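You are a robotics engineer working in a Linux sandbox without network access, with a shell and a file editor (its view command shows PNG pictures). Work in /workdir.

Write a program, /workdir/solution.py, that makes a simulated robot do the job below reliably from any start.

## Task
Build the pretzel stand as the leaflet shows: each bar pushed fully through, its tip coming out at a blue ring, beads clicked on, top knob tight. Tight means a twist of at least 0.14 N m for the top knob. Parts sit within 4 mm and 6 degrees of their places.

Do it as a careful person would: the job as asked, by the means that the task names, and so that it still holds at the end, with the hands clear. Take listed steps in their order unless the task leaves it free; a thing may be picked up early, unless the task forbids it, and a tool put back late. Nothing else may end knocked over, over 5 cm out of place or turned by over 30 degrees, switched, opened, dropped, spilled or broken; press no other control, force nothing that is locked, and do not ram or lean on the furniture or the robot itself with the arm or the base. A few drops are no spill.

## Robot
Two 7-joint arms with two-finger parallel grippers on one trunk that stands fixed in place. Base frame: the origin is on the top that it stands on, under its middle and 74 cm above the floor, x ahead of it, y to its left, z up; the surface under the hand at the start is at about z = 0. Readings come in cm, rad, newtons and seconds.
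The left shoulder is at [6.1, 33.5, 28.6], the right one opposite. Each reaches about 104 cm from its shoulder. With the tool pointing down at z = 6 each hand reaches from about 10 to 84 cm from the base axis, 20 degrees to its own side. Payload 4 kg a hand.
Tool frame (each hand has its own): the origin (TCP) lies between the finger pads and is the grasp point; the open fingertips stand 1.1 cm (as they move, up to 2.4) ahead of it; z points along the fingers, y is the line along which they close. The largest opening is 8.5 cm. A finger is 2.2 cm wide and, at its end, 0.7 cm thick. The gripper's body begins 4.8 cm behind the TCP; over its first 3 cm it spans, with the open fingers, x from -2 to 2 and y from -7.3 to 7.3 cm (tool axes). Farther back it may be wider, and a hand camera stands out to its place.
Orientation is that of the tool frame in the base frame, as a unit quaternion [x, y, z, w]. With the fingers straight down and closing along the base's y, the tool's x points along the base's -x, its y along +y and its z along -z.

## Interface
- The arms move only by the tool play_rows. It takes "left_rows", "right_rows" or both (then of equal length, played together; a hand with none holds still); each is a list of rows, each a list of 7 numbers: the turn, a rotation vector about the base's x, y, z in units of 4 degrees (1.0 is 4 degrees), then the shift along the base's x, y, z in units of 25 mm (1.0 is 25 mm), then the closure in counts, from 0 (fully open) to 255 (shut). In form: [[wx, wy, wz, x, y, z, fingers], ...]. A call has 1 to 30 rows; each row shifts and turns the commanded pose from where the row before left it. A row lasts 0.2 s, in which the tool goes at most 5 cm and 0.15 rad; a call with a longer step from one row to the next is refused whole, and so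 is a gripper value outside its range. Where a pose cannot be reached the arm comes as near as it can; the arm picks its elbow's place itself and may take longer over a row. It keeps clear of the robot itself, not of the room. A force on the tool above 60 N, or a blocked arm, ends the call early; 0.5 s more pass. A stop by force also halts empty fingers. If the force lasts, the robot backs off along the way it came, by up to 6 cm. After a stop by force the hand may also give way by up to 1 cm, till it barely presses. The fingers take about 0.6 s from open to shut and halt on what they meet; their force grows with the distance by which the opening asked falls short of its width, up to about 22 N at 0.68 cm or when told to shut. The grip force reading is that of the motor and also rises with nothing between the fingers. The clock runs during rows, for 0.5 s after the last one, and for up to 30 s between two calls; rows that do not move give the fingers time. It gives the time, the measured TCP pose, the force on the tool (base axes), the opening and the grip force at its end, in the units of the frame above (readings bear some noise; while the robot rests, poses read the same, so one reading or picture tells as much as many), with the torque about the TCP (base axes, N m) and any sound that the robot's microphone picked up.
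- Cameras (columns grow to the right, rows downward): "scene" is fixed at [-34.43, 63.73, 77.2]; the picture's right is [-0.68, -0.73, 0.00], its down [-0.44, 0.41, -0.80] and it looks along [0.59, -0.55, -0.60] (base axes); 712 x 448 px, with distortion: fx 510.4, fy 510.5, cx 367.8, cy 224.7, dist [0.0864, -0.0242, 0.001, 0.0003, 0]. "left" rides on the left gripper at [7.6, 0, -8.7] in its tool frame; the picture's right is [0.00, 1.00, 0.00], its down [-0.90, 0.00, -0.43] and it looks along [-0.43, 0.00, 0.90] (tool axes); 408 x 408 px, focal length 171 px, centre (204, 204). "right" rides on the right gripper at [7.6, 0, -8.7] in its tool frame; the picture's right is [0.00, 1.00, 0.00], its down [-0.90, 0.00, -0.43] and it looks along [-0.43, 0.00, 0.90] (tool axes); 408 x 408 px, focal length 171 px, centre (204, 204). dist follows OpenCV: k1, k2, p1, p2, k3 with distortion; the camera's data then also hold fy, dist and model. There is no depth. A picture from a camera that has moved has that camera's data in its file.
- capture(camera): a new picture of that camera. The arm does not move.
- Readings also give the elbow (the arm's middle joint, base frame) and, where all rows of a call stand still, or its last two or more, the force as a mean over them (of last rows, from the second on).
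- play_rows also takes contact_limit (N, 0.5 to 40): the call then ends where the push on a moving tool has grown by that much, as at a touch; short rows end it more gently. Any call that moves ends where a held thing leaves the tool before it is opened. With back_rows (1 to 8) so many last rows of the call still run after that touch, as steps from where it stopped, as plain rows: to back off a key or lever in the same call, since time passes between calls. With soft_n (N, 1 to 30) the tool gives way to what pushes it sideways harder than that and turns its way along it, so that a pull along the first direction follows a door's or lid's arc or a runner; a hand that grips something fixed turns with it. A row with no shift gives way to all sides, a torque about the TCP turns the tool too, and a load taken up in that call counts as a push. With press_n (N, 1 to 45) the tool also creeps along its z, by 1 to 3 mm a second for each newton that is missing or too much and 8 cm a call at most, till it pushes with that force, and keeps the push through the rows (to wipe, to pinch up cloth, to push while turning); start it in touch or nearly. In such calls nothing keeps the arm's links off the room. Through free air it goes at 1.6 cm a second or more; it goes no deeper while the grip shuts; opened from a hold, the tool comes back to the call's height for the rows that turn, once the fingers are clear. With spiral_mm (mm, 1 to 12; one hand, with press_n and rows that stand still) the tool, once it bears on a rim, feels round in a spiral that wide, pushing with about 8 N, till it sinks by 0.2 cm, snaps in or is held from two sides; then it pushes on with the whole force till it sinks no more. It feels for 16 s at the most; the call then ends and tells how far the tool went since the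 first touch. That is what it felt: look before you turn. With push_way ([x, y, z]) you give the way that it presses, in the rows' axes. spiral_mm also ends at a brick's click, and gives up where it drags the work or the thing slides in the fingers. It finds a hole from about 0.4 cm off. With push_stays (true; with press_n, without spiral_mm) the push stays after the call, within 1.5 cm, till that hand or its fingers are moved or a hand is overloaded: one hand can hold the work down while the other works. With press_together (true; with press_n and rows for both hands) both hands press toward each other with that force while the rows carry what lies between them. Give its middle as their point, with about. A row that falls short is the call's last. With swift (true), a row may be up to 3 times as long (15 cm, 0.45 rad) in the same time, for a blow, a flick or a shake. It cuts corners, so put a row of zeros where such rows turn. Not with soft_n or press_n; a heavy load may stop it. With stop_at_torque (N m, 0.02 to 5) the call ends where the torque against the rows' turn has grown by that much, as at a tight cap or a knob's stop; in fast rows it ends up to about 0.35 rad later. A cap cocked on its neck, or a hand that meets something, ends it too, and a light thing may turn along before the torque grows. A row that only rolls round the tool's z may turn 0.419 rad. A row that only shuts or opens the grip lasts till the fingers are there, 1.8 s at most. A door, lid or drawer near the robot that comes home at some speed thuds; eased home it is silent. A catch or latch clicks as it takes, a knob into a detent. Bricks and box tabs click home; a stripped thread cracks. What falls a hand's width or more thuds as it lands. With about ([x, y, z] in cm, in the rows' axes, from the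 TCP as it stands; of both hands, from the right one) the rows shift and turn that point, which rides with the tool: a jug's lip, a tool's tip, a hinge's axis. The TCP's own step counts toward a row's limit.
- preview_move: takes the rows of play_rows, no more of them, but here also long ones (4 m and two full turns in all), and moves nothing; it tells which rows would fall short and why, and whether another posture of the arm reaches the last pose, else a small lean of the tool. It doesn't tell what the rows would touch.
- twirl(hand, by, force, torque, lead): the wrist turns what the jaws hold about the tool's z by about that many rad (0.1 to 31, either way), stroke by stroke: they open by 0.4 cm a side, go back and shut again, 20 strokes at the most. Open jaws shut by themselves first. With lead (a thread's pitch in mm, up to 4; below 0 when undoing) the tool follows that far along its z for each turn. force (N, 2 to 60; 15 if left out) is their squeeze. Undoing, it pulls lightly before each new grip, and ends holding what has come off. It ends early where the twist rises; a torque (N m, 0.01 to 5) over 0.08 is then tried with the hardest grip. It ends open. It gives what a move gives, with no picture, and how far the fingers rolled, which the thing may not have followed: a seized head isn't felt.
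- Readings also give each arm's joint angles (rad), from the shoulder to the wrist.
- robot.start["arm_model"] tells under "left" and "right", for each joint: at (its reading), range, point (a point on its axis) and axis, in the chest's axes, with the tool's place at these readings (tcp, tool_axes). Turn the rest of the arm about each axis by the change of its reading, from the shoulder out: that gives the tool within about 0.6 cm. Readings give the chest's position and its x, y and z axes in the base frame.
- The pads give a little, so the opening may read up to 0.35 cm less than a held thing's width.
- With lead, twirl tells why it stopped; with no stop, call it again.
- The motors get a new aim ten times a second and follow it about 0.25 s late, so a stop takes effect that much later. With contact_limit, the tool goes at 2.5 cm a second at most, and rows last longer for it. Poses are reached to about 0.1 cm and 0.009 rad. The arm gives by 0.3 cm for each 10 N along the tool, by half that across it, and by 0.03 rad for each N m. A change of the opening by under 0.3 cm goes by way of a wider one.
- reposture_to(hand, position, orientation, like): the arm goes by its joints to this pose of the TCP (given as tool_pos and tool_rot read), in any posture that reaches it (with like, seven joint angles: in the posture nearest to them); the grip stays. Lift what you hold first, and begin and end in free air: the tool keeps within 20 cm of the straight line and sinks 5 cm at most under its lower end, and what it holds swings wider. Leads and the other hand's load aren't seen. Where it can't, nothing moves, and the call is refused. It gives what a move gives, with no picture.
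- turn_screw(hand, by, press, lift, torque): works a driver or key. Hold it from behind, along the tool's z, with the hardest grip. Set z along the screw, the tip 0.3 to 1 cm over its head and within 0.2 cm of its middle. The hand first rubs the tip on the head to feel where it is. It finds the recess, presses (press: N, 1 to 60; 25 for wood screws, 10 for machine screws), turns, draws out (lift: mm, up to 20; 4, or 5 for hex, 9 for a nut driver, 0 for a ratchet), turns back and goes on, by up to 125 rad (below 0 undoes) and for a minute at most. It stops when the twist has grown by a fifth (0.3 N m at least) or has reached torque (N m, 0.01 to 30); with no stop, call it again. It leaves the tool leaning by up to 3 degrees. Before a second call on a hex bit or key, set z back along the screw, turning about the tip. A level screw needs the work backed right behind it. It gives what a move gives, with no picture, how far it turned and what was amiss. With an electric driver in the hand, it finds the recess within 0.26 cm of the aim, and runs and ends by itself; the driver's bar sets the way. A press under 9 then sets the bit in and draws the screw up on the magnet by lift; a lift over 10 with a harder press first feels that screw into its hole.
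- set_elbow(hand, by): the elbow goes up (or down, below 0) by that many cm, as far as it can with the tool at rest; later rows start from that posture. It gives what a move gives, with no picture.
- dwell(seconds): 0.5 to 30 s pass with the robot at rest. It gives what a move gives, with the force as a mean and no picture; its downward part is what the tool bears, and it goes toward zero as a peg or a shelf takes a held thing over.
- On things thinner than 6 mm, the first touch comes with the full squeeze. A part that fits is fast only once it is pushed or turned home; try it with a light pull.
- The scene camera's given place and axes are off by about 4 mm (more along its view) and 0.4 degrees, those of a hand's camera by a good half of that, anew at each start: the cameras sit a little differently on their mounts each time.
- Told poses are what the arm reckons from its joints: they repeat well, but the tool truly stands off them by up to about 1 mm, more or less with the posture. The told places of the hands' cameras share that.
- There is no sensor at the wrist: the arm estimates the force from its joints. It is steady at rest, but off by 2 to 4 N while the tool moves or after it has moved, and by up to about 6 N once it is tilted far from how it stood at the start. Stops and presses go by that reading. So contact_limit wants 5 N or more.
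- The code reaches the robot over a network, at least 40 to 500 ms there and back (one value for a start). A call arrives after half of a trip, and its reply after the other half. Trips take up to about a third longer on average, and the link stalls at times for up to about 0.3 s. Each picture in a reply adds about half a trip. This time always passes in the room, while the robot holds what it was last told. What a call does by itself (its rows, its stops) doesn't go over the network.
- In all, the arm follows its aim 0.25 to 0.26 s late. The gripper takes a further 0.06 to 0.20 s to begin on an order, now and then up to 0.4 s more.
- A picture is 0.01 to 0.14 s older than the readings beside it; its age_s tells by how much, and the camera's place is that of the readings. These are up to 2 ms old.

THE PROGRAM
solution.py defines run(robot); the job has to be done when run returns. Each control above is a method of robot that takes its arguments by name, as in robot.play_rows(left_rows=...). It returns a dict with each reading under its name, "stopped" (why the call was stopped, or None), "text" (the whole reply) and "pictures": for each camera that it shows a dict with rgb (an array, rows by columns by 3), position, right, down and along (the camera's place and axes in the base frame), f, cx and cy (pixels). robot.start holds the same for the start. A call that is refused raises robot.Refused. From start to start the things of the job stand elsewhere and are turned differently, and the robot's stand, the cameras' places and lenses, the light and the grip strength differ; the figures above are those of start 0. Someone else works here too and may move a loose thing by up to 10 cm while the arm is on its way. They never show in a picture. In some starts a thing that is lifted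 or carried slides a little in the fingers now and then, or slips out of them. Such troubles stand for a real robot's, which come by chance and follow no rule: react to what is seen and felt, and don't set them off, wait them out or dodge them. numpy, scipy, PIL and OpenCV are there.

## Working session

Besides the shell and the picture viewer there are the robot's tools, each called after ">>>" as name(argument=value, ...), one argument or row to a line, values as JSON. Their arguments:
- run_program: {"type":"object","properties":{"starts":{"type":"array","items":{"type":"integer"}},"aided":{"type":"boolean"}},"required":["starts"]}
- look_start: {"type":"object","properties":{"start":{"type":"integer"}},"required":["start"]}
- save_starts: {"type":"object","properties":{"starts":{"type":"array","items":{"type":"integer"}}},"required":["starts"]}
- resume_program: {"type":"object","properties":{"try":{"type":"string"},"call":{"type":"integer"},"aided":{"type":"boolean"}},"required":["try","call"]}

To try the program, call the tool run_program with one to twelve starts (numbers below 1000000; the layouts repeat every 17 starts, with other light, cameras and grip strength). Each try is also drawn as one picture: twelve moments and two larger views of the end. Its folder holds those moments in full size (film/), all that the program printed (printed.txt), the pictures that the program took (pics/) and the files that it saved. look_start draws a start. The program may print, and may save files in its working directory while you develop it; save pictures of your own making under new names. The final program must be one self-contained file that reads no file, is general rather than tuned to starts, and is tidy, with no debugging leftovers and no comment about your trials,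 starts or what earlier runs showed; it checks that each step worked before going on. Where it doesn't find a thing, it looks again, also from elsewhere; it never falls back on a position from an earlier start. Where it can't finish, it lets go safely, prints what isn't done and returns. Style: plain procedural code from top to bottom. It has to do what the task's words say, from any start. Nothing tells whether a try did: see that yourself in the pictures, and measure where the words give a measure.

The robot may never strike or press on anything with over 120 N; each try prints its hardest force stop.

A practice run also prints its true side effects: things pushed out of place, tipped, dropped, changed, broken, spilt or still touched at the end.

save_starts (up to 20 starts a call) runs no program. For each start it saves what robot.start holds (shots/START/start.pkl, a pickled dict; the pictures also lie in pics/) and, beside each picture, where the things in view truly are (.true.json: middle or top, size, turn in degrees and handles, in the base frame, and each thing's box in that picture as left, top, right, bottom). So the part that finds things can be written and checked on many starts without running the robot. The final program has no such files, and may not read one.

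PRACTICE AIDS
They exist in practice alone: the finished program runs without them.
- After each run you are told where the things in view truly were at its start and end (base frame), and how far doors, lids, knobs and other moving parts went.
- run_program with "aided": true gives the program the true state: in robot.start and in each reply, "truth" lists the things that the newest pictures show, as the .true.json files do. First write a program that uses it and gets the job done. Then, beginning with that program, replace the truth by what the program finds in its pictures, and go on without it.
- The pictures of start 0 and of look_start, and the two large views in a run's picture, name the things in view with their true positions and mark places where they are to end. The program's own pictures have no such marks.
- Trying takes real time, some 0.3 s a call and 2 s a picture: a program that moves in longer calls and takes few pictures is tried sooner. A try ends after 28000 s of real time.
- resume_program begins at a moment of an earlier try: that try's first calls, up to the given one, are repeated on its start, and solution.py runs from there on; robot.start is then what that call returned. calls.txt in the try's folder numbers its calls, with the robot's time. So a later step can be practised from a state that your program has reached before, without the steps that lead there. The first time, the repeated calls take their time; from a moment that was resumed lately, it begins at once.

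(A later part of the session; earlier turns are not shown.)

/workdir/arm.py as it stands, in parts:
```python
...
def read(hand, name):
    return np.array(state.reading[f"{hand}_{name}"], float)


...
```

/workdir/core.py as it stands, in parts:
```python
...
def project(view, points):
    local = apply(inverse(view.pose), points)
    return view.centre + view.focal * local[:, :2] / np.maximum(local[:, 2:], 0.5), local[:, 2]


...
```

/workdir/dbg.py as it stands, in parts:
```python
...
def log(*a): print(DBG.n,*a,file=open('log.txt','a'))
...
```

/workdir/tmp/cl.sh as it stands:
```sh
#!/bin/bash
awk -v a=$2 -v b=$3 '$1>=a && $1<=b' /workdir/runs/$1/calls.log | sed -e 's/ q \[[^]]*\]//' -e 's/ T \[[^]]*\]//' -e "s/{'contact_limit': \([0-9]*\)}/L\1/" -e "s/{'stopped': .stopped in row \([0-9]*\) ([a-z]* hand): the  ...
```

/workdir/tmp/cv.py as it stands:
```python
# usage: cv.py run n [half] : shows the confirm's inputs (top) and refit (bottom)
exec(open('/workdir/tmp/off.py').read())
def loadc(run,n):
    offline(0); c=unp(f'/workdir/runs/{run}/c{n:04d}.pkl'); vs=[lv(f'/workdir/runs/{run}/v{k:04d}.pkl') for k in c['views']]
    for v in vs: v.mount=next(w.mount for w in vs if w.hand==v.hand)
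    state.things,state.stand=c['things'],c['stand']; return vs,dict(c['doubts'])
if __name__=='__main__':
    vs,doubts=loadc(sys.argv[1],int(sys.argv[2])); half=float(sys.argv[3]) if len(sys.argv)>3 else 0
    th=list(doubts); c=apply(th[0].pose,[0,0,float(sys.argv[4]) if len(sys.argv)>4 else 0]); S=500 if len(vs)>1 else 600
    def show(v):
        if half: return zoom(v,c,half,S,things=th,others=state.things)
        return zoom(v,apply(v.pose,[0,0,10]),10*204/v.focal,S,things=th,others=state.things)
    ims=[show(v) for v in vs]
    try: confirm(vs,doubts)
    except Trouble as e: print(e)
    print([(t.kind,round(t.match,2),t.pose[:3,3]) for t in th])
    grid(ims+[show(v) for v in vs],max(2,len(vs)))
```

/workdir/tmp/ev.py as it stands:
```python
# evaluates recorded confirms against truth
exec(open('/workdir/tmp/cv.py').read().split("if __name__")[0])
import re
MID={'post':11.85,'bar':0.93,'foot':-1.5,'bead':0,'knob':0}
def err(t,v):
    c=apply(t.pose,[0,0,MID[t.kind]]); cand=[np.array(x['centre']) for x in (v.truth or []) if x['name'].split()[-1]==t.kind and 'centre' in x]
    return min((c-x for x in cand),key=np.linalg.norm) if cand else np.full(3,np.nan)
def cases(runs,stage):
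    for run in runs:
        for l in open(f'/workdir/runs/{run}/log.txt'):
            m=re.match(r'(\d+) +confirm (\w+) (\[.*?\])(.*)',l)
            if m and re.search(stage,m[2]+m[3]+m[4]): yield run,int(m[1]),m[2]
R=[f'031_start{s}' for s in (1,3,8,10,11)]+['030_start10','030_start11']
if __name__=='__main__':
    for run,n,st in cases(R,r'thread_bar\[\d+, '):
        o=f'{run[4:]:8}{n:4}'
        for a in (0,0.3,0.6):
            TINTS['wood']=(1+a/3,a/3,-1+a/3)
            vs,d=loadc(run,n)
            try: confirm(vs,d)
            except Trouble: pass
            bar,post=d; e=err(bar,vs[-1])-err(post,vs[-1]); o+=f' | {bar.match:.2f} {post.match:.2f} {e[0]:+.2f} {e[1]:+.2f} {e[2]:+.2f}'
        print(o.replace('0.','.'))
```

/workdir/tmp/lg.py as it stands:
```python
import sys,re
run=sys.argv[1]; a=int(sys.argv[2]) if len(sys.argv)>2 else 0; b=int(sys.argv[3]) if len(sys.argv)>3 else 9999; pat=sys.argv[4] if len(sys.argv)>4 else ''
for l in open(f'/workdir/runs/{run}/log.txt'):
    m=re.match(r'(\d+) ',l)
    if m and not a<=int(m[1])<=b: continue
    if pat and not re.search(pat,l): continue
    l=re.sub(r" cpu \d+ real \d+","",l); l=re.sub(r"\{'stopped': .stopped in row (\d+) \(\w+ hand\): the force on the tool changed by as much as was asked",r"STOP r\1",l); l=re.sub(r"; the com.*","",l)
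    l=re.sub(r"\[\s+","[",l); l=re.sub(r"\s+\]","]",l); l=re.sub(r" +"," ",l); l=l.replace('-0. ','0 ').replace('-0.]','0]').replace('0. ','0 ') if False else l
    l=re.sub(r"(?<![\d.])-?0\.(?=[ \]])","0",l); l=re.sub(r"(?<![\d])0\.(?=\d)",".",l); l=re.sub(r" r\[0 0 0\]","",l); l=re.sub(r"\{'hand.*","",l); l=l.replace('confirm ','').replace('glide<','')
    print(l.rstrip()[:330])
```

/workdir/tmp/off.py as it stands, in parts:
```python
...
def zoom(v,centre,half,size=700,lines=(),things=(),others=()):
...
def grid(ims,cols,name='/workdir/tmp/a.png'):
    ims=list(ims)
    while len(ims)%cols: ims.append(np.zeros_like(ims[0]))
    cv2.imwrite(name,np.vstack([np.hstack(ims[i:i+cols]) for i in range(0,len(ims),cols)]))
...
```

```bash
cd /workdir && export OMP_NUM_THREADS=1 OPENBLAS_NUM_THREADS=1; python3 tmp/lg.py 032_start10 185 235 | cut -c1-200; python3 tmp/lg.py 032_start1 474 936 'bead' | sed -e 's/found.*knob/found/' | cut -c1-200; python3 tmp/lg.py 032_start6 218 227| cut -c1-200; tmp/cl.sh 032_start6 218 226; python3 tmp/cv.py 032_start10 197 4; cp tmp/a.png tmp/b.png;  python3 tmp/cv.py 032_start1 632 4; python3 -c "
import cv2,numpy as np
cv2.imwrite('tmp/a.png',cv2.resize(np.vstack([cv2.imread('tmp/b.png'),cv2.imread('tmp/a.png')]),None,fx=.7,fy=.7))"
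```

```text
189 pick [189] | bead m1.00 [19.56 12.02 1.05] d[.01 -.04 0] E[-.04 .02 -.05]
197 pick [197] | bead m.44 [19.52 11.95 7.06] d[0 0 0] E[-.08 .05 -.04]
197 TROUBLE the bead is not where it was expected ['fetch:1125', 'pick:1030', 'confirm:1673', 'confirm:945']
197 == let_go t 359.5
198 - put_down right t 362.6
202 put_down [202] | bead m.41 [26.97 -19.95 6.03] d[0 0 0] E[-.03 -.05 -.07]
205 == survey t 377.8
228 found True foot[30.9,20.7,3.0]m.80 post[31.0,20.7,3.0]m.89S bar[30.9,22.2,13.4]m.99S bar[47.0,50.8,1.8]m1.00 bar[37.4,54.6,1.7]m.98 bar[42.1,52.7,1.8]m.99 knob[10.3,17.6,1.8]m.99 bead[15.0,9.4,1.1
228 == build_level 0 t 411.9
228 - turn_stand 0 t 411.9
228 - set_bar 0 t 411.9
232 set_bar [232] | post m.81 [31.02 20.6 2.98] d[-.06 0 -.01] r[-.2 .3 .7] E[.03 .04 -.07] | bar m.97 [31.01 22.15 13.51] d[.07 -.11 .08] r[.5 .4 0] E[.12 .02 .04]
474 out_of_seat [472, 474] | bar m.99 [35.35 2.49 21.59] d[-.02 0 .02] r[-.1 -.3 0] E[.13 .06 .08] | bead m.89 [35.26 -8.95 21.66] d[.06 -.1 -.04] E[.16 .15 .16]
485 - examine bead t 1041.9
565 found[29.7,-29.4,1.8]m.98 bead[45.2,-54.2,1.0]m.91 clutter 51
624 pick [624] | bead m.95 [44.87 -54.14 1.05] d[-.3 .05 0] E[-.13 -.04 -.05]
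632 pick [632] | bead m.30 [44.87 -54.17 7.09] d[0 0 0] E[-.13 -.17 -.11]
632 TROUBLE the bead is not where it was expected ['fetch:1125', 'pick:1030', 'confirm:1673', 'confirm:945']
635 put_down [635] | bead m.42 [29.96 -20.02 6.07] d[0 0 0] E[-.14 -.12 -.03]
662 found[29.6,-29.5,1.8]m.99 bead[30.8,-19.0,1.1]m.84? clutter 50
662 - examine bead t 1413.1
677 - shift_aside bead t 1460.4
680 pick [680] | bead m.84 [30.85 -18.97 1.09] d[-.01 -.07 -.02] E[-.05 .13 -.01]
687 pick [687] | bead m.87 [30.85 -18.86 7.19] d[-.01 -.02 -.05] E[-.05 .14 -.01]
691 put_down [691] | bead m.81 [32.69 -19.39 4.87] d[-1.52 .05 -.46] E[-.31 .61 -1.63]
694 - examine bead t 1495.5
710 TROUBLE the bead is not where it was expected ['examine:965']
735 found[29.6,-29.4,1.8]m.99 bead[32.3,-18.0,1.1]m.85? clutter 64
735 - examine bead t 1579.6
750 - shift_aside bead t 1634.2
753 pick [753] | bead m.91 [32.35 -18.11 1.11] d[.02 0 0] E[.05 -.01 .01]
761 pick [761] | bead m.87 [32.31 -18.06 7.06] d[-.01 -.03 -.01] E[.01 .04 .06]
765 put_down [765] | bead m.73 [35.92 -22.83 6.19] d[-.14 .03 .14] E[-.08 .07 -.11]
768 - examine bead t 1672.2
783 - shift_aside bead t 1702.5
788 pick [788] | bead m1.00 [35.94 -23.31 1.15] d[0 -.05 0] E[.04 .09 -.05]
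794 pick [794] | bead m.82 [35.91 -23.24 6.43] d[-.74 .02 -.09] E[.01 .06 -.67]
800 put_down [800] | bead m.86 [33.07 -23.02 6.34] d[.01 -.05 .08] E[-.53 -.42 -.06]
803 - examine bead t 1749.2
839 pick [839] | bead m.88 [33.61 -22.65 1.06] d[0 .03 0] E[.01 .05 -.04]
846 pick [846] | bead m.35 [33.6 -22.62 7.1] d[0 0 0] E[0 .08 0]
846 TROUBLE the bead is not where it was expected ['fetch:1125', 'pick:1030', 'confirm:1673', 'confirm:945']
849 put_down [849] | bead m.43 [38.99 -19.95 6.05] d[0 0 0] E[-.01 .05 .05]
876 found[29.6,-29.4,1.8]m.93 bead[39.0,-19.9,1.1]m.95 clutter 103
904 pick [904] | bead m.93 [39.02 -19.98 1.05] d[.03 -.07 0] E[.02 .02 -.05]
910 pick [910] | bead m.61 [38.95 -19.84 6.41] d[-.15 .06 -.62] E[-.05 .06 -.59]
910 - set_bead bar bead t 1987.1
917 set_bead [915, 917] | bar m.76 [35.35 2.56 25.45] d[-.13 .14 -.13] r[.1 1.2 0] E[.04 .13 -.03]
917 set_bead [917] | bead m.71 [27.32 -7.28 32.8] d[.2 -.04 .73] E[.02 -.08 .1]
923 ! set_bead<build_level r F [-.3, -1.2, 2.1] STOP r13
936 out_of_seat [934, 936] | bar m.98 [35.57 2.42 25.67] d[.08 -.1 .03] r[.2 .2 0] E[.15 -.01 .17] | bead m.97 [35.26 -9.02 25.56] d[.01 0 -.02] E[.06 .08 .06]
222 pick [222] | bead m1.00 [36.25 -22.63 1.05] d[.14 -.1 0] E[.05 -.03 -.05]
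226 TROUBLE the right hand did not get hold of its part ['fetch:1125', 'pick:1028', 'take:1011', 'shut_on:607']
226 == let_go t 475.9
223 move<take r 470.3 [34.15 -20.97 4.54] F [-2.2 2.0 0.9] op 3.94 L15 
224 move<settle r 472.1 [35.59 -22.03 2.62] F [-1.0 1.5 1.9] op 3.94 L15 
225 move<settle r 473.1 [35.5 -22.04 2.72] F [-1.3 1.1 0.9] op 3.94 L15 
226 shut_on<take<pick r 475.9 [35.51 -22.01 2.77] F [-1.2 2.3 0.9] op 0.0  
the bead is not where it was expected
[('bead', np.float64(0.44), array([19.52, 11.95,  7.06]))]
the bead is not where it was expected
[('bead', np.float64(0.3), array([ 44.87, -54.17,   7.09]))]
```

View /workdir/tmp/a.png

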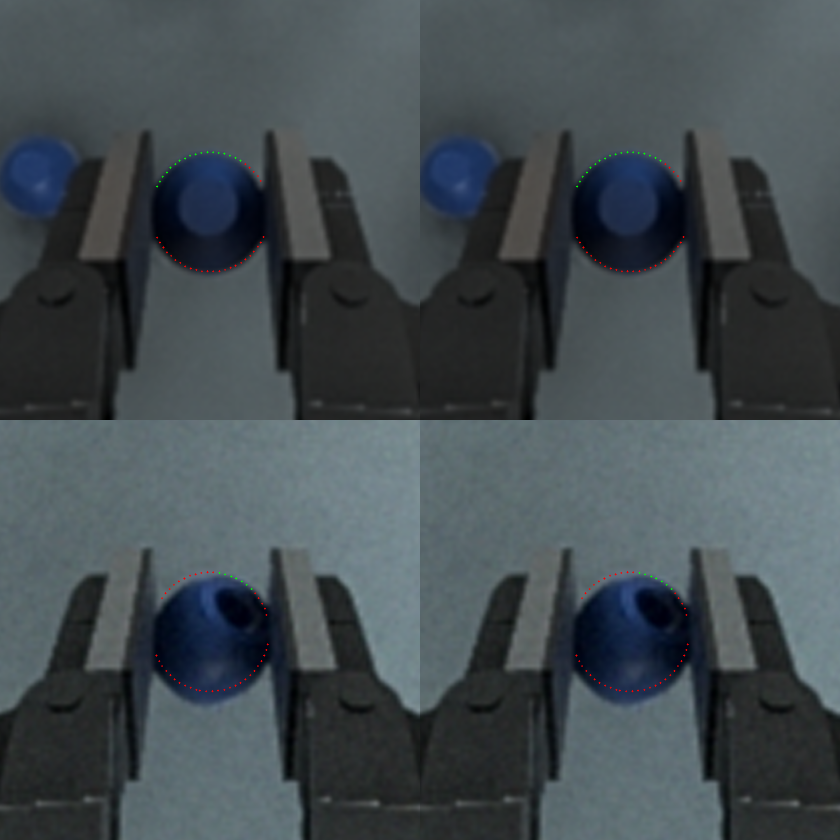

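```bash
cd /workdir && export OMP_NUM_THREADS=1 OPENBLAS_NUM_THREADS=1; cat > tmp/ex.py <<'E'
exec(open('/workdir/tmp/ev.py').read().split("if __name__=='__main__':\n    for run")[0])
import os
def exams(run):
    L=open(f'/workdir/runs/{run}/log.txt').read().split('\n'); out=[]
    for i,l in enumerate(L):
        m=re.match(r'(\d+) - examine (\w+)',l)
        if m:
            a=int(m[1]); b=next(int(x.split()[0]) for x in L[i+1:] if re.match(r'\d+ (-|==|TROUBLE| +confirm)',x))
            ns=[n for n in range(a+1,b+1) if os.path.exists(f'/workdir/runs/{run}/v{n:04d}.pkl')][:3]
            vs=[lv(f'/workdir/runs/{run}/v{n:04d}.pkl') for n in ns]
            c=[x for v in vs for x in v.truth if x['name'].split()[-1]==m[2] and x['centre'][2]<5]
            T=min(c,key=lambda x:sum(np.linalg.norm(project(v,[x['centre']])[0][0]-[204,160]) for v in vs))
            out.append((a,m[2],vs,T))
    return out
if __name__=='__main__':
    ims=[]
    for run in sys.argv[1:]:
        for a,kind,vs,T in exams(run):
            print(run,a,kind,[v.n for v in vs],T)
            ims+=[zoom(v,T['centre'],2.2,170) for v in vs]+[np.zeros((170,170,3),np.uint8)]*(3-len(vs))
    grid(ims,6)
E
python3 tmp/ex.py 032_start1 032_start11
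```

```text
032_start1 485 bead [490, 494, 499] {'name': 'end bead', 'centre': [45.0, -54.1, 1.1], 'size': [2.3, 2.3, 2.1], 'yaw': -80.0, 'tilt': 138, 'foot_top_z': [-0.7, 2.9]}
032_start1 662 bead [666, 672, 677] {'name': 'end bead', 'centre': [30.9, -19.1, 1.1], 'size': [2.3, 2.3, 2.1], 'yaw': -97.0, 'tilt': 138, 'foot_top_z': [-0.6, 2.9]}
032_start1 694 bead [700, 704, 710] {'name': 'end bead', 'centre': [32.3, -18.1, 1.1], 'size': [2.3, 2.3, 2.1], 'yaw': 82.0, 'tilt': 180, 'foot_top_z': [0.0, 2.1]}
032_start1 735 bead [741, 745, 750] {'name': 'end bead', 'centre': [32.3, -18.1, 1.1], 'size': [2.3, 2.3, 2.1], 'yaw': 82.0, 'tilt': 180, 'foot_top_z': [0.0, 2.1]}
032_start1 768 bead [775, 778, 783] {'name': 'end bead', 'centre': [35.9, -23.4, 1.2], 'size': [2.3, 2.3, 2.1], 'yaw': 135.0, 'tilt': 81, 'foot_top_z': [-0.2, 2.5]}
032_start1 803 bead [808, 813, 817] {'name': 'end bead', 'centre': [33.6, -22.7, 1.1], 'size': [2.3, 2.3, 2.1], 'yaw': -137.0, 'tilt': 0, 'foot_top_z': [0.0, 2.1]}
032_start11 638 knob [644, 646, 650] {'name': 'top knob', 'centre': [27.9, -26.1, 1.7], 'size': [3.5, 3.5, 3.6], 'yaw': 150.0, 'tilt': 97, 'foot_top_z': [-0.6, 3.9]}
032_start11 669 knob [677, 682, 687] {'name': 'top knob', 'centre': [36.8, -17.4, 1.8], 'size': [3.5, 3.5, 3.6], 'yaw': -107.0, 'tilt': 0, 'foot_top_z': [0.0, 3.6]}
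```

View /workdir/tmp/a.png

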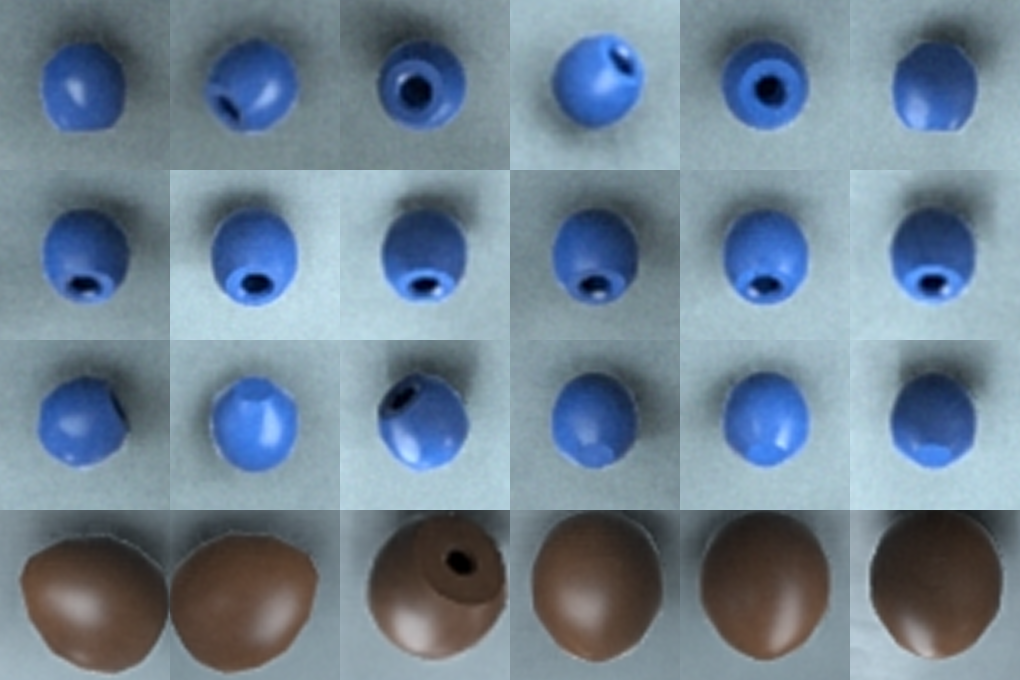

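```bash
cd /workdir && tmp/cl.sh 032_start6 397 407 zzz; echo; tmp/cl.sh 032_start1 170 178 zzz; echo;  tmp/cl.sh 032_start11 606 613 zzz; echo; tmp/cl.sh 032_start6 62 69 zzz; echo; tmp/cl.sh 032_start1 686 693 zzz; for s in 3 10 13; do echo; grep -A5 'glide<pick<fetch r' runs/032_start$s/calls.log | grep try_to_go | sed -e 's/ F .*//' -e 's/try_to_go<go<//' | head -16 | tr '\n' ';'; done
```

```text
397 try_to_go<go<pick r 842.5 [32.55 -10.48 18.04] F [-0.1 0.5 -0.3] op 3.94  
398 try_to_go<go<pick r 845.2 [25.33 -16.29 9.84] F [-0.1 0.5 0.2] op 3.94  
399 try_to_go<go<pick r 847.7 [23.52 -25.91 6.94] F [-1.9 0.0 0.1] op 3.94  
401 move<take r 850.4 [21.74 -27.65 4.48] F [-1.2 0.4 1.4] op 3.94 L15 
402 move<settle r 852.2 [20.32 -28.72 2.68] F [-1.8 0.5 2.0] op 3.94 L15 
403 shut_on<take<pick r 854.6 [20.34 -28.7 2.67] F [-1.8 0.7 1.9] op 2.28  
404 pick<fetch r 856.1 [20.31 -28.69 8.69] F [-1.4 0.8 -0.9] op 2.28  
406 try_to_go<go<set_bead r 860.1 [28.62 -12.42 12.12] F [-0.6 -0.5 -1.5] op 2.28  
407 try_to_go<go<set_bead r 863.3 [45.44 -10.45 22.44] F [0.0 0.1 0.3] op 0.0  {'stopped': 'stopped (right hand): the held thing left the tool

170 move<take r 370.9 [44.22 -51.49 4.46] F [-2.0 1.0 2.4] op 3.97 L15 
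171 move<settle r 372.8 [43.85 -53.12 2.64] F [-0.3 1.3 2.2] op 3.97 L15 
172 move<settle r 373.8 [43.97 -53.26 2.77] F [-0.6 1.2 1.6] op 3.97 L15 
173 move<settle r 374.8 [43.88 -53.24 2.64] F [-0.2 0.7 1.7] op 3.97 L15 
174 move<settle r 375.9 [43.96 -53.23 2.77] F [-1.0 0.1 1.5] op 3.97 L15 
175 shut_on<take<pick r 378.3 [43.95 -53.25 2.76] F [-0.7 -0.2 1.7] op 2.29  
176 pick<fetch r 380.0 [43.91 -53.31 8.71] F [-1.7 0.5 -0.1] op 2.29  
178 try_to_go<go<set_bead r 383.2 [37.57 -44.78 7.63] F [-0.7 -0.4 1.9] op 0.0  {'stopped': 'stopped (right hand): the held thing left the tool

606 move<settle r 1191.7 [17.87 -27.6 3.37] F [-0.8 0.0 0.1] op 5.21 L15 
607 move<settle r 1192.7 [17.94 -27.52 3.46] F [-1.6 0.0 1.1] op 5.21 L15 
608 move<settle r 1193.5 [17.94 -27.68 3.47] F [-2.8 0.0 1.2] op 5.21 L15 
609 move<settle r 1194.5 [17.85 -27.59 3.46] F [-0.7 -0.8 1.3] op 5.21 L15 
610 shut_on<take<pick r 1196.8 [17.84 -27.59 3.47] F [-1.2 -0.2 1.2] op 3.44  
611 pick<shift_aside r 1198.3 [17.91 -27.55 9.52] F [0.6 0.0 -0.4] op 3.44  
613 try_to_go<go<put_down r 1201.0 [27.69 -29.9 11.83] F [-1.0 -0.4 0.0] op 2.32  

62 move<settle r 131.6 [44.05 -7.58 2.9] F [-0.9 1.7 0.5] op 5.51 L15 
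63 move<settle r 132.7 [44.03 -7.6 2.76] F [-0.6 0.6 1.4] op 5.51 L15 
64 shut_on<take<pick r 135.7 [44.03 -7.61 2.77] F [0.3 0.9 0.1] op 2.99  
65 pick<fetch r 137.3 [44.02 -7.64 8.76] F [-0.1 1.9 -1.4] op 2.99  
68 try_to_go<go<set_post r 141.3 [54.43 -9.62 11.99] F [0.4 0.5 -1.3] op 2.99  
69 try_to_go<go<set_post r 144.3 [53.9 -11.07 16.63] F [0.1 1.8 1.4] op 0.0  {'stopped': 'stopped (right hand): the held thing left the tool

686 pick<shift_aside r 1476.2 [31.25 -20.17 8.72] F [0.1 0.2 0.8] op 2.2  
688 try_to_go<go<put_down r 1481.0 [31.38 -20.27 8.34] F [0.9 0.0 2.5] op 2.2  
689 try_to_go<go<put_down r 1484.7 [32.23 -20.68 8.01] F [-0.7 -0.2 2.0] op 2.2  
690 try_to_go<go<put_down r 1488.4 [33.8 -21.37 7.6] F [-0.6 -0.4 2.5] op 2.2  
692 put_down<shift_aside r 1491.5 [34.15 -21.95 3.75] F [0.2 0.5 4.4] op 2.2 L7 
693 open_to<put_down<shift_aside r 1492.7 [34.14 -21.96 3.76] F [0.0 0.4 3.7] op 4.0  

64 set_post r 127.6 [37.04, -10.58, 12.03];65 set_post r 130.7 [30.29, -7.64, 15.02];66 set_post r 133.7 [23.55, -6.71, 17.83];67 set_post r 136.7 [17.36, -7.56, 20.46];390 set_bead r 691.9 [41.53, -34.91, 8.73];391 set_bead r 694.1 [37.58, -29.62, 5.91];392 set_bead r 696.4 [43.29, -23.28, 10.59];393 set_bead r 698.6 [44.52, -10.08, 21.39];
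86 set_post r 162.7 [34.61, 0.15, 12.08];87 set_post r 165.7 [25.25, 19.18, 18.61];88 set_post r 167.4 [28.62, 27.83, 20.54];91 watch l 173.4 [35.47, 40.88, 21.15];199 put_down r 366.3 [23.75, 7.19, 16.92];200 put_down r 368.6 [22.61, -8.23, 5.43];201 put_down r 371.3 [26.54, -19.15, 7.73];262 set_bead r 491.1 [18.8, -9.17, 5.42];263 set_bead r 493.6 [33.41, 4.0, 13.03];264 set_bead r 495.5 [38.92, 11.44, 21.5];372 set_bead r 705.6 [17.29, 11.87, 12.75];373 set_bead r 709.0 [19.03, 13.21, 17.13];374 set_bead r 712.5 [20.97, 12.93, 21.57];375 set_bead r 716.2 [22.78, 10.87, 25.59];479 set_bead r 911.6 [8.57, 12.39, 12.04];480 set_bead r 914.7 [12.53, 13.0, 16.02];
67 set_post r 130.8 [40.76, -23.94, 10.29];68 set_post r 133.8 [31.18, -15.57, 13.06];69 set_post r 136.9 [21.95, -13.08, 17.78];70 set_post r 139.8 [18.54, -11.33, 20.41];177 set_bead r 326.7 [34.24, -12.67, 13.29];178 set_bead r 328.1 [37.67, -16.49, 13.47];179 set_bead r 330.2 [44.91, -7.11, 21.4];296 set_bead r 538.3 [31.45, -27.52, 6.87];297 set_bead r 541.3 [44.64, -10.36, 21.67];298 set_bead r 542.3 [44.71, -7.68, 25.61];421 set_bead r 762.4 [32.55, -19.16, 10.52];422 set_bead r 766.0 [44.02, -11.65, 26.39];423 set_bead r 767.4 [44.65, -7.98, 29.66];545 set_bead r 980.2 [31.91, -18.25, 14.25];546 set_bead r 982.6 [43.05, -16.47, 27.9];547 set_bead r 984.6 [46.35, -9.5, 37.08];
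```

```bash
cd /workdir && wc -l core.py arm.py see.py job.py dbg.py && cat core.py
```

```text
  283 core.py
  357 arm.py
  274 see.py
  711 job.py
   99 dbg.py
 1724 total
"""Builds the pretzel stand: post into the foot, four bars with their beads, then the top knob.

Lengths are in cm, angles in degrees unless they are joint angles. A pose is a 4 x 4 matrix.
"""
from collections import defaultdict
from contextlib import suppress
from functools import cache, partial
from itertools import islice, product

import cv2
import numpy as np
from scipy.spatial.distance import cdist
from scipy.spatial.transform import Rotation

X, Y, Z = np.eye(3)
HANDS = ("left", "right")


class Record:
    """A bundle of named values."""

    def __init__(self, **values):
        vars(self).update(values)


class Trouble(Exception):
    """A step did not work out."""


# ---------------------------------------------------------------- geometry

def unit(v):
    return np.asarray(v, float) / np.linalg.norm(v)


def shift(*v):
    pose = np.eye(4)
    pose[:3, 3] = np.hstack(v)
    return pose


def turn(axis, degrees):
    pose = np.eye(4)
    pose[:3, :3] = Rotation.from_rotvec(unit(axis) * np.radians(degrees)).as_matrix()
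    return pose


def frame(origin, z, x):
    """The pose at origin whose z axis is z and whose x axis comes nearest to x."""
    z = unit(z)
    x = unit(x - z * np.dot(x, z))
    pose = shift(origin)
    pose[:3, :3] = np.column_stack([x, np.cross(z, x), z])
    return pose


def nudge(step):
    """The pose change for three shifts and a rotation vector in rad."""
    pose = shift(step[:3])
    pose[:3, :3] = Rotation.from_rotvec(step[3:]).as_matrix()
    return pose


def inverse(pose):
    return np.linalg.inv(pose)


def apply(pose, points):
    return np.asarray(points, float) @ pose[:3, :3].T + pose[:3, 3]


def gap(a, b):
    """The shift and the rotation vector (rad) that lead from pose a to pose b, in base axes."""
    return b[:3, 3] - a[:3, 3], Rotation.from_matrix(b[:3, :3] @ a[:3, :3].T).as_rotvec()


def heading(v):
    return np.degrees(np.arctan2(v[1], v[0]))


def level(degrees):
    return turn(Z, degrees)[:3, 0]


# ---------------------------------------------------------------- the parts, as sets of convex pieces

def box(xs, ys, zs):
    return np.array([[x, y, z] for x in xs for y in ys for z in zs], float)


def lathe(*profile, sides=32):
    """The corners of a turned piece about z, from (z, radius) pairs."""
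    angles = np.arange(sides) * 2 * np.pi / sides
    return np.array([[r * np.cos(a), r * np.sin(a), z] for z, r in profile for a in angles])


def ovoid(radius, half_length):
    return lathe(*[(half_length * np.sin(a), radius * np.cos(a)) for a in np.linspace(-1.4, 1.4, 11)])


def piece(colour, corners, facing=None):
    """A convex solid, or with facing a flat mark that is seen from that side only."""
    return Record(colour=colour, corners=corners, facing=facing)


HOLE_HEIGHTS = (10.5, 14.5, 18.5, 22.5)
ENTRY_SIDES = (0, -90, 180, 90)


def entry(k):
    """The plain mouth of hole k in the post's frame, with z leading in and x up."""
    out = level(ENTRY_SIDES[k])
    return frame(1.5 * out + HOLE_HEIGHTS[k] * Z, -out, Z)


def hole_marks():
    marks = []
    for k in range(4):
        way = entry(k)[:3, 2]
        marks.append(piece("dark", apply(entry(k), lathe((0.15, 0.55))), -way))
        marks.append(piece("blue", apply(entry(k), lathe((3.0, 1.28))), way))
        marks.append(piece("wood", apply(entry(k), lathe((3.0, 0.72))), way))
    return marks


SHAPES = {
    "foot": [piece("wood", lathe((0, 6.3), (-0.47, 7.27), (-0.83, 7.46), (-1.26, 7.5), sides=64)),
             piece("dark", box((-1.03, 1.03), (-1.03, 1.03), (-0.13,)), Z)],
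    "post": [piece("wood", box((-1.5, 1.5), (-1.5, 1.5), (0, 25))),
             piece("wood", box((-1, 1), (-1, 1), (-2.2, 0))),
             piece("wood", lathe((25, 0.3), (25.9, 0.3)))] + hole_marks(),
    "bar": [piece("wood", lathe((0, 0.5), (10.5, 0.5))), piece("wood", lathe((10.5, 0.32), (11.5, 0.32))),
            piece("wood", lathe((-7.5, 0.75), (0, 0.75))), piece("wood", ovoid(1.14, 1.23) - 8.42 * Z)],
    "bead": [piece("blue", lathe((-1.05, 0.73), (-0.53, 1.05), (0.03, 1.12), (0.6, 0.96), (1.05, 0.45))),
             piece("dark", lathe((-0.9, 0.37)), -Z)],
    "knob": [piece("brown", lathe((-1.8, 1.22), (-1.4, 1.53), (-0.8, 1.69), (-0.1, 1.65), (0.6, 1.45), (1.3, 0.95), (1.8, 0.2)))],
}


# ---------------------------------------------------------------- fitting shapes to pictures

TINTS = {"wood": (1, 0, -1), "brown": (0.7, -0.3, -1), "blue": (-1, 0, 1), "dark": (-0.6, -0.4, 0)}


def project(view, points):
    local = apply(inverse(view.pose), points)
    return view.centre + view.focal * local[:, :2] / np.maximum(local[:, 2:], 0.5), local[:, 2]


def sample(image, pixels):
    pixels = pixels.astype(np.float32)
    return cv2.remap(image, pixels[..., 0], pixels[..., 1], cv2.INTER_LINEAR, borderMode=cv2.BORDER_REPLICATE)


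def cover(view, solids):
    """Notes in the view how near these convex solids are, so that what lies behind them counts as hidden."""
    for corners in solids:
        pixels, depth = project(view, corners)
        if depth.max() > 1:
            mask = np.zeros(view.cover.shape, np.uint8)
            cv2.fillConvexPoly(mask, cv2.convexHull(np.round(pixels).astype(np.int32)), 1)
            np.minimum(view.cover, depth.min(), out=view.cover, where=cv2.dilate(mask, np.ones((3, 3))) > 0)


def outline(view, part, pose):
    """The outline of one piece in a picture: its polygon, and points along it with their outward normals."""
    corners = apply(pose, part.corners)
    pixels, depth = project(view, corners)
    if part.facing is not None and pose[:3, :3] @ part.facing @ unit(view.pose[:3, 3] - corners.mean(0)) < 0.25:
        return None
    if depth.max() < 1 or (pixels.max(0) < 0).any() or (pixels.min(0) > view.rgb.shape[1::-1]).any():
        return None
    ring = cv2.convexHull(pixels.astype(np.float32), returnPoints=False)[:, 0]
    ring = np.append(ring, ring[0])
    sides = np.diff(pixels[ring], axis=0)
    lengths = np.maximum(np.linalg.norm(sides, axis=1), 1e-6)
    normals = np.column_stack([sides[:, 1], -sides[:, 0]]) / lengths[:, None]
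    run = np.append(0, np.cumsum(lengths))
    at = np.arange(0.5, run[-1], max(1.5, run[-1] / 400))
    side = np.searchsorted(run, at) - 1
    points = np.column_stack([np.interp(at, run, column) for column in corners[ring].T])
    return Record(part=part, corners=pixels[ring[:-1]], sides=normals, near=depth.min(), points=points,
                  normals=normals[side], bounds=np.hstack([pixels.min(0), pixels.max(0)]).tolist())


def overlap(a, b):
    return all(a.bounds[k] < b.bounds[k + 2] + 2 and b.bounds[k] < a.bounds[k + 2] + 2 for k in (0, 1))


def covers(shape, pixels, margin):
    return (pixels @ shape.sides.T - (shape.corners * shape.sides).sum(1)).max(1) < margin


def find_edges(view, colour, pixels, normals, reach):
    """How far along each normal the picture steps out of this colour, and how strongly."""
    steps = np.arange(-reach - 1.5, reach + 1.6, 0.5)
    profile = sample(view.rgb, pixels[:, None] + steps[:, None] * normals[:, None]) @ TINTS[colour]
    fall = profile[:, :-4] - profile[:, 4:]
    steps = steps[2:-2]
    peaks = (fall[:, 1:-1] >= fall[:, :-2]) & (fall[:, 1:-1] >= fall[:, 2:])
    score = peaks * fall[:, 1:-1] * np.exp(-0.5 * (steps[1:-1] / reach) ** 2)
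    rows, best = np.arange(len(pixels)), score.argmax(1) + 1
    before, peak, after = (fall[rows, best + k] for k in (-1, 0, 1))
    offset = steps[best] + np.clip(0.25 * (after - before) / np.maximum(2 * peak - before - after, 1e-3), -0.5, 0.5)
    return offset, np.where(score.max(1) > 0, peak, 0)


def measure(view, things, others, reach, swelling):
    """For each piece of the things: its outline points in sight, their pull in space, and the edges found there."""
    shapes = [(thing, outline(view, part, thing.pose)) for thing in [*things, *others] for part in thing.shape]
    shapes = [(thing, shape) for thing, shape in shapes if shape]
    for thing, shape in shapes:
        if thing not in things:
            break
        pixels, depth = project(view, shape.points)
        shown = (depth > 2) & (pixels > 3).all(1) & (pixels < np.array(view.rgb.shape[1::-1]) - 4).all(1)
        shown &= sample(view.cover, pixels[None])[0] > depth
        for owner, other in shapes:
            bears_mark = shape.part.facing is not None and owner is thing and other.part is thing.shape[0]
            if other is shape or other.part.facing is not None or bears_mark or not overlap(shape, other):
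                continue
            behind = other.near > depth if other.part.colour != shape.part.colour else np.zeros(len(depth), bool)
            shown &= behind | ~covers(other, pixels + shape.normals, 0.8)
        if shown.any():
            pixels, depth, normals = pixels[shown], depth[shown], shape.normals[shown]
            patch = view, thing, shape.part.colour
            offset, strength = find_edges(view, shape.part.colour, pixels + swelling[patch] * normals, normals, reach)
            slope = np.column_stack([normals * view.focal, -((pixels - view.centre) * normals).sum(1)]) / depth[:, None]
            yield Record(thing=thing, patch=patch, points=shape.points[shown], pixels=pixels, normals=normals,
                         pull=slope @ view.pose[:3, :3].T, offset=offset, strength=strength)


def leverage(pose, points, pull):
    """How the offsets change with a small shift and turn of a body, in its own axes."""
    local = pull @ pose[:3, :3]
    return np.hstack([local, np.cross(apply(inverse(pose), points), local)])


SWELL = 0.5


def fit(views, doubts, others=(), reaches=(6, 4, 3, 2, 2, 1.5, 1.5)):
    """Moves things and camera mounts till the things' outlines lie on the pictures' edges. Others may hide them.

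    The doubts tell for each body how far it may be off in its own six ways (cm, degrees). Glare and blur may swell or
    shrink each patch of colour a little. Each thing gets a match: the share of its outline that the pictures confirm.
    """
    things = [body for body in doubts if body.shape]
    others = [thing for thing in others if thing not in doubts]
    slot = {body: slice(6 * k, 6 * k + 6) for k, body in enumerate(doubts)}
    prior = 1 / np.maximum(np.array([*doubts.values()]) * np.repeat([1, np.pi / 180], 3), 1e-6).ravel() ** 2
    moved, swelling = np.zeros(len(prior)), defaultdict(float)
    for reach in reaches:
        for view in views:
            view.pose = view.base @ view.mount.pose
        edges = [edge for view in views for edge in measure(view, things, others, reach, swelling)]
        if not edges:
            break
        patches = list(swelling)
        rows = [np.zeros((len(edge.offset), len(prior) + len(patches))) for edge in edges]
        for row, edge in zip(rows, edges):
            view = edge.patch[0]
            row[:, slot[edge.thing]] = leverage(edge.thing.pose, edge.points, edge.pull)
            row[:, len(prior) + patches.index(edge.patch)] = 1
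            if view.mount in slot:
                row[:, slot[view.mount]] = -leverage(view.pose, edge.points, edge.pull)
        rows, offset = np.vstack(rows), np.hstack([edge.offset for edge in edges])
        trust = np.clip(np.hstack([edge.strength for edge in edges]) / 25 - 0.2, 0, 1)
        stiffness, strain = np.append(prior, np.full(len(patches), (reach / 1.5) ** 2 / SWELL ** 2)), np.append(moved, [*swelling.values()])
        step = np.zeros(len(stiffness))
        for width in (reach, reach / 2, reach / 3):
            weight = trust / (1 + ((offset - rows @ step) / width) ** 2) ** 2
            step = np.linalg.solve(rows.T * weight @ rows + np.diag(stiffness), rows.T @ (weight * offset) - stiffness * strain)
        moved += step[:len(prior)]
        for patch, change in zip(patches, step[len(prior):]):
            swelling[patch] = np.clip(swelling[patch] + change, -1, 1)
        for body in doubts:
            body.pose = body.pose @ nudge(step[slot[body]])
    for thing in things:
        good = [(edge.strength > 8) & (abs(edge.offset) < 1) for edge in edges if edge.thing is thing]
        thing.match = sum(g.sum() for g in good) / max(sum(len(g) for g in good), 20)
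    for view in views:
        view.pose = view.base @ view.mount.pose
```

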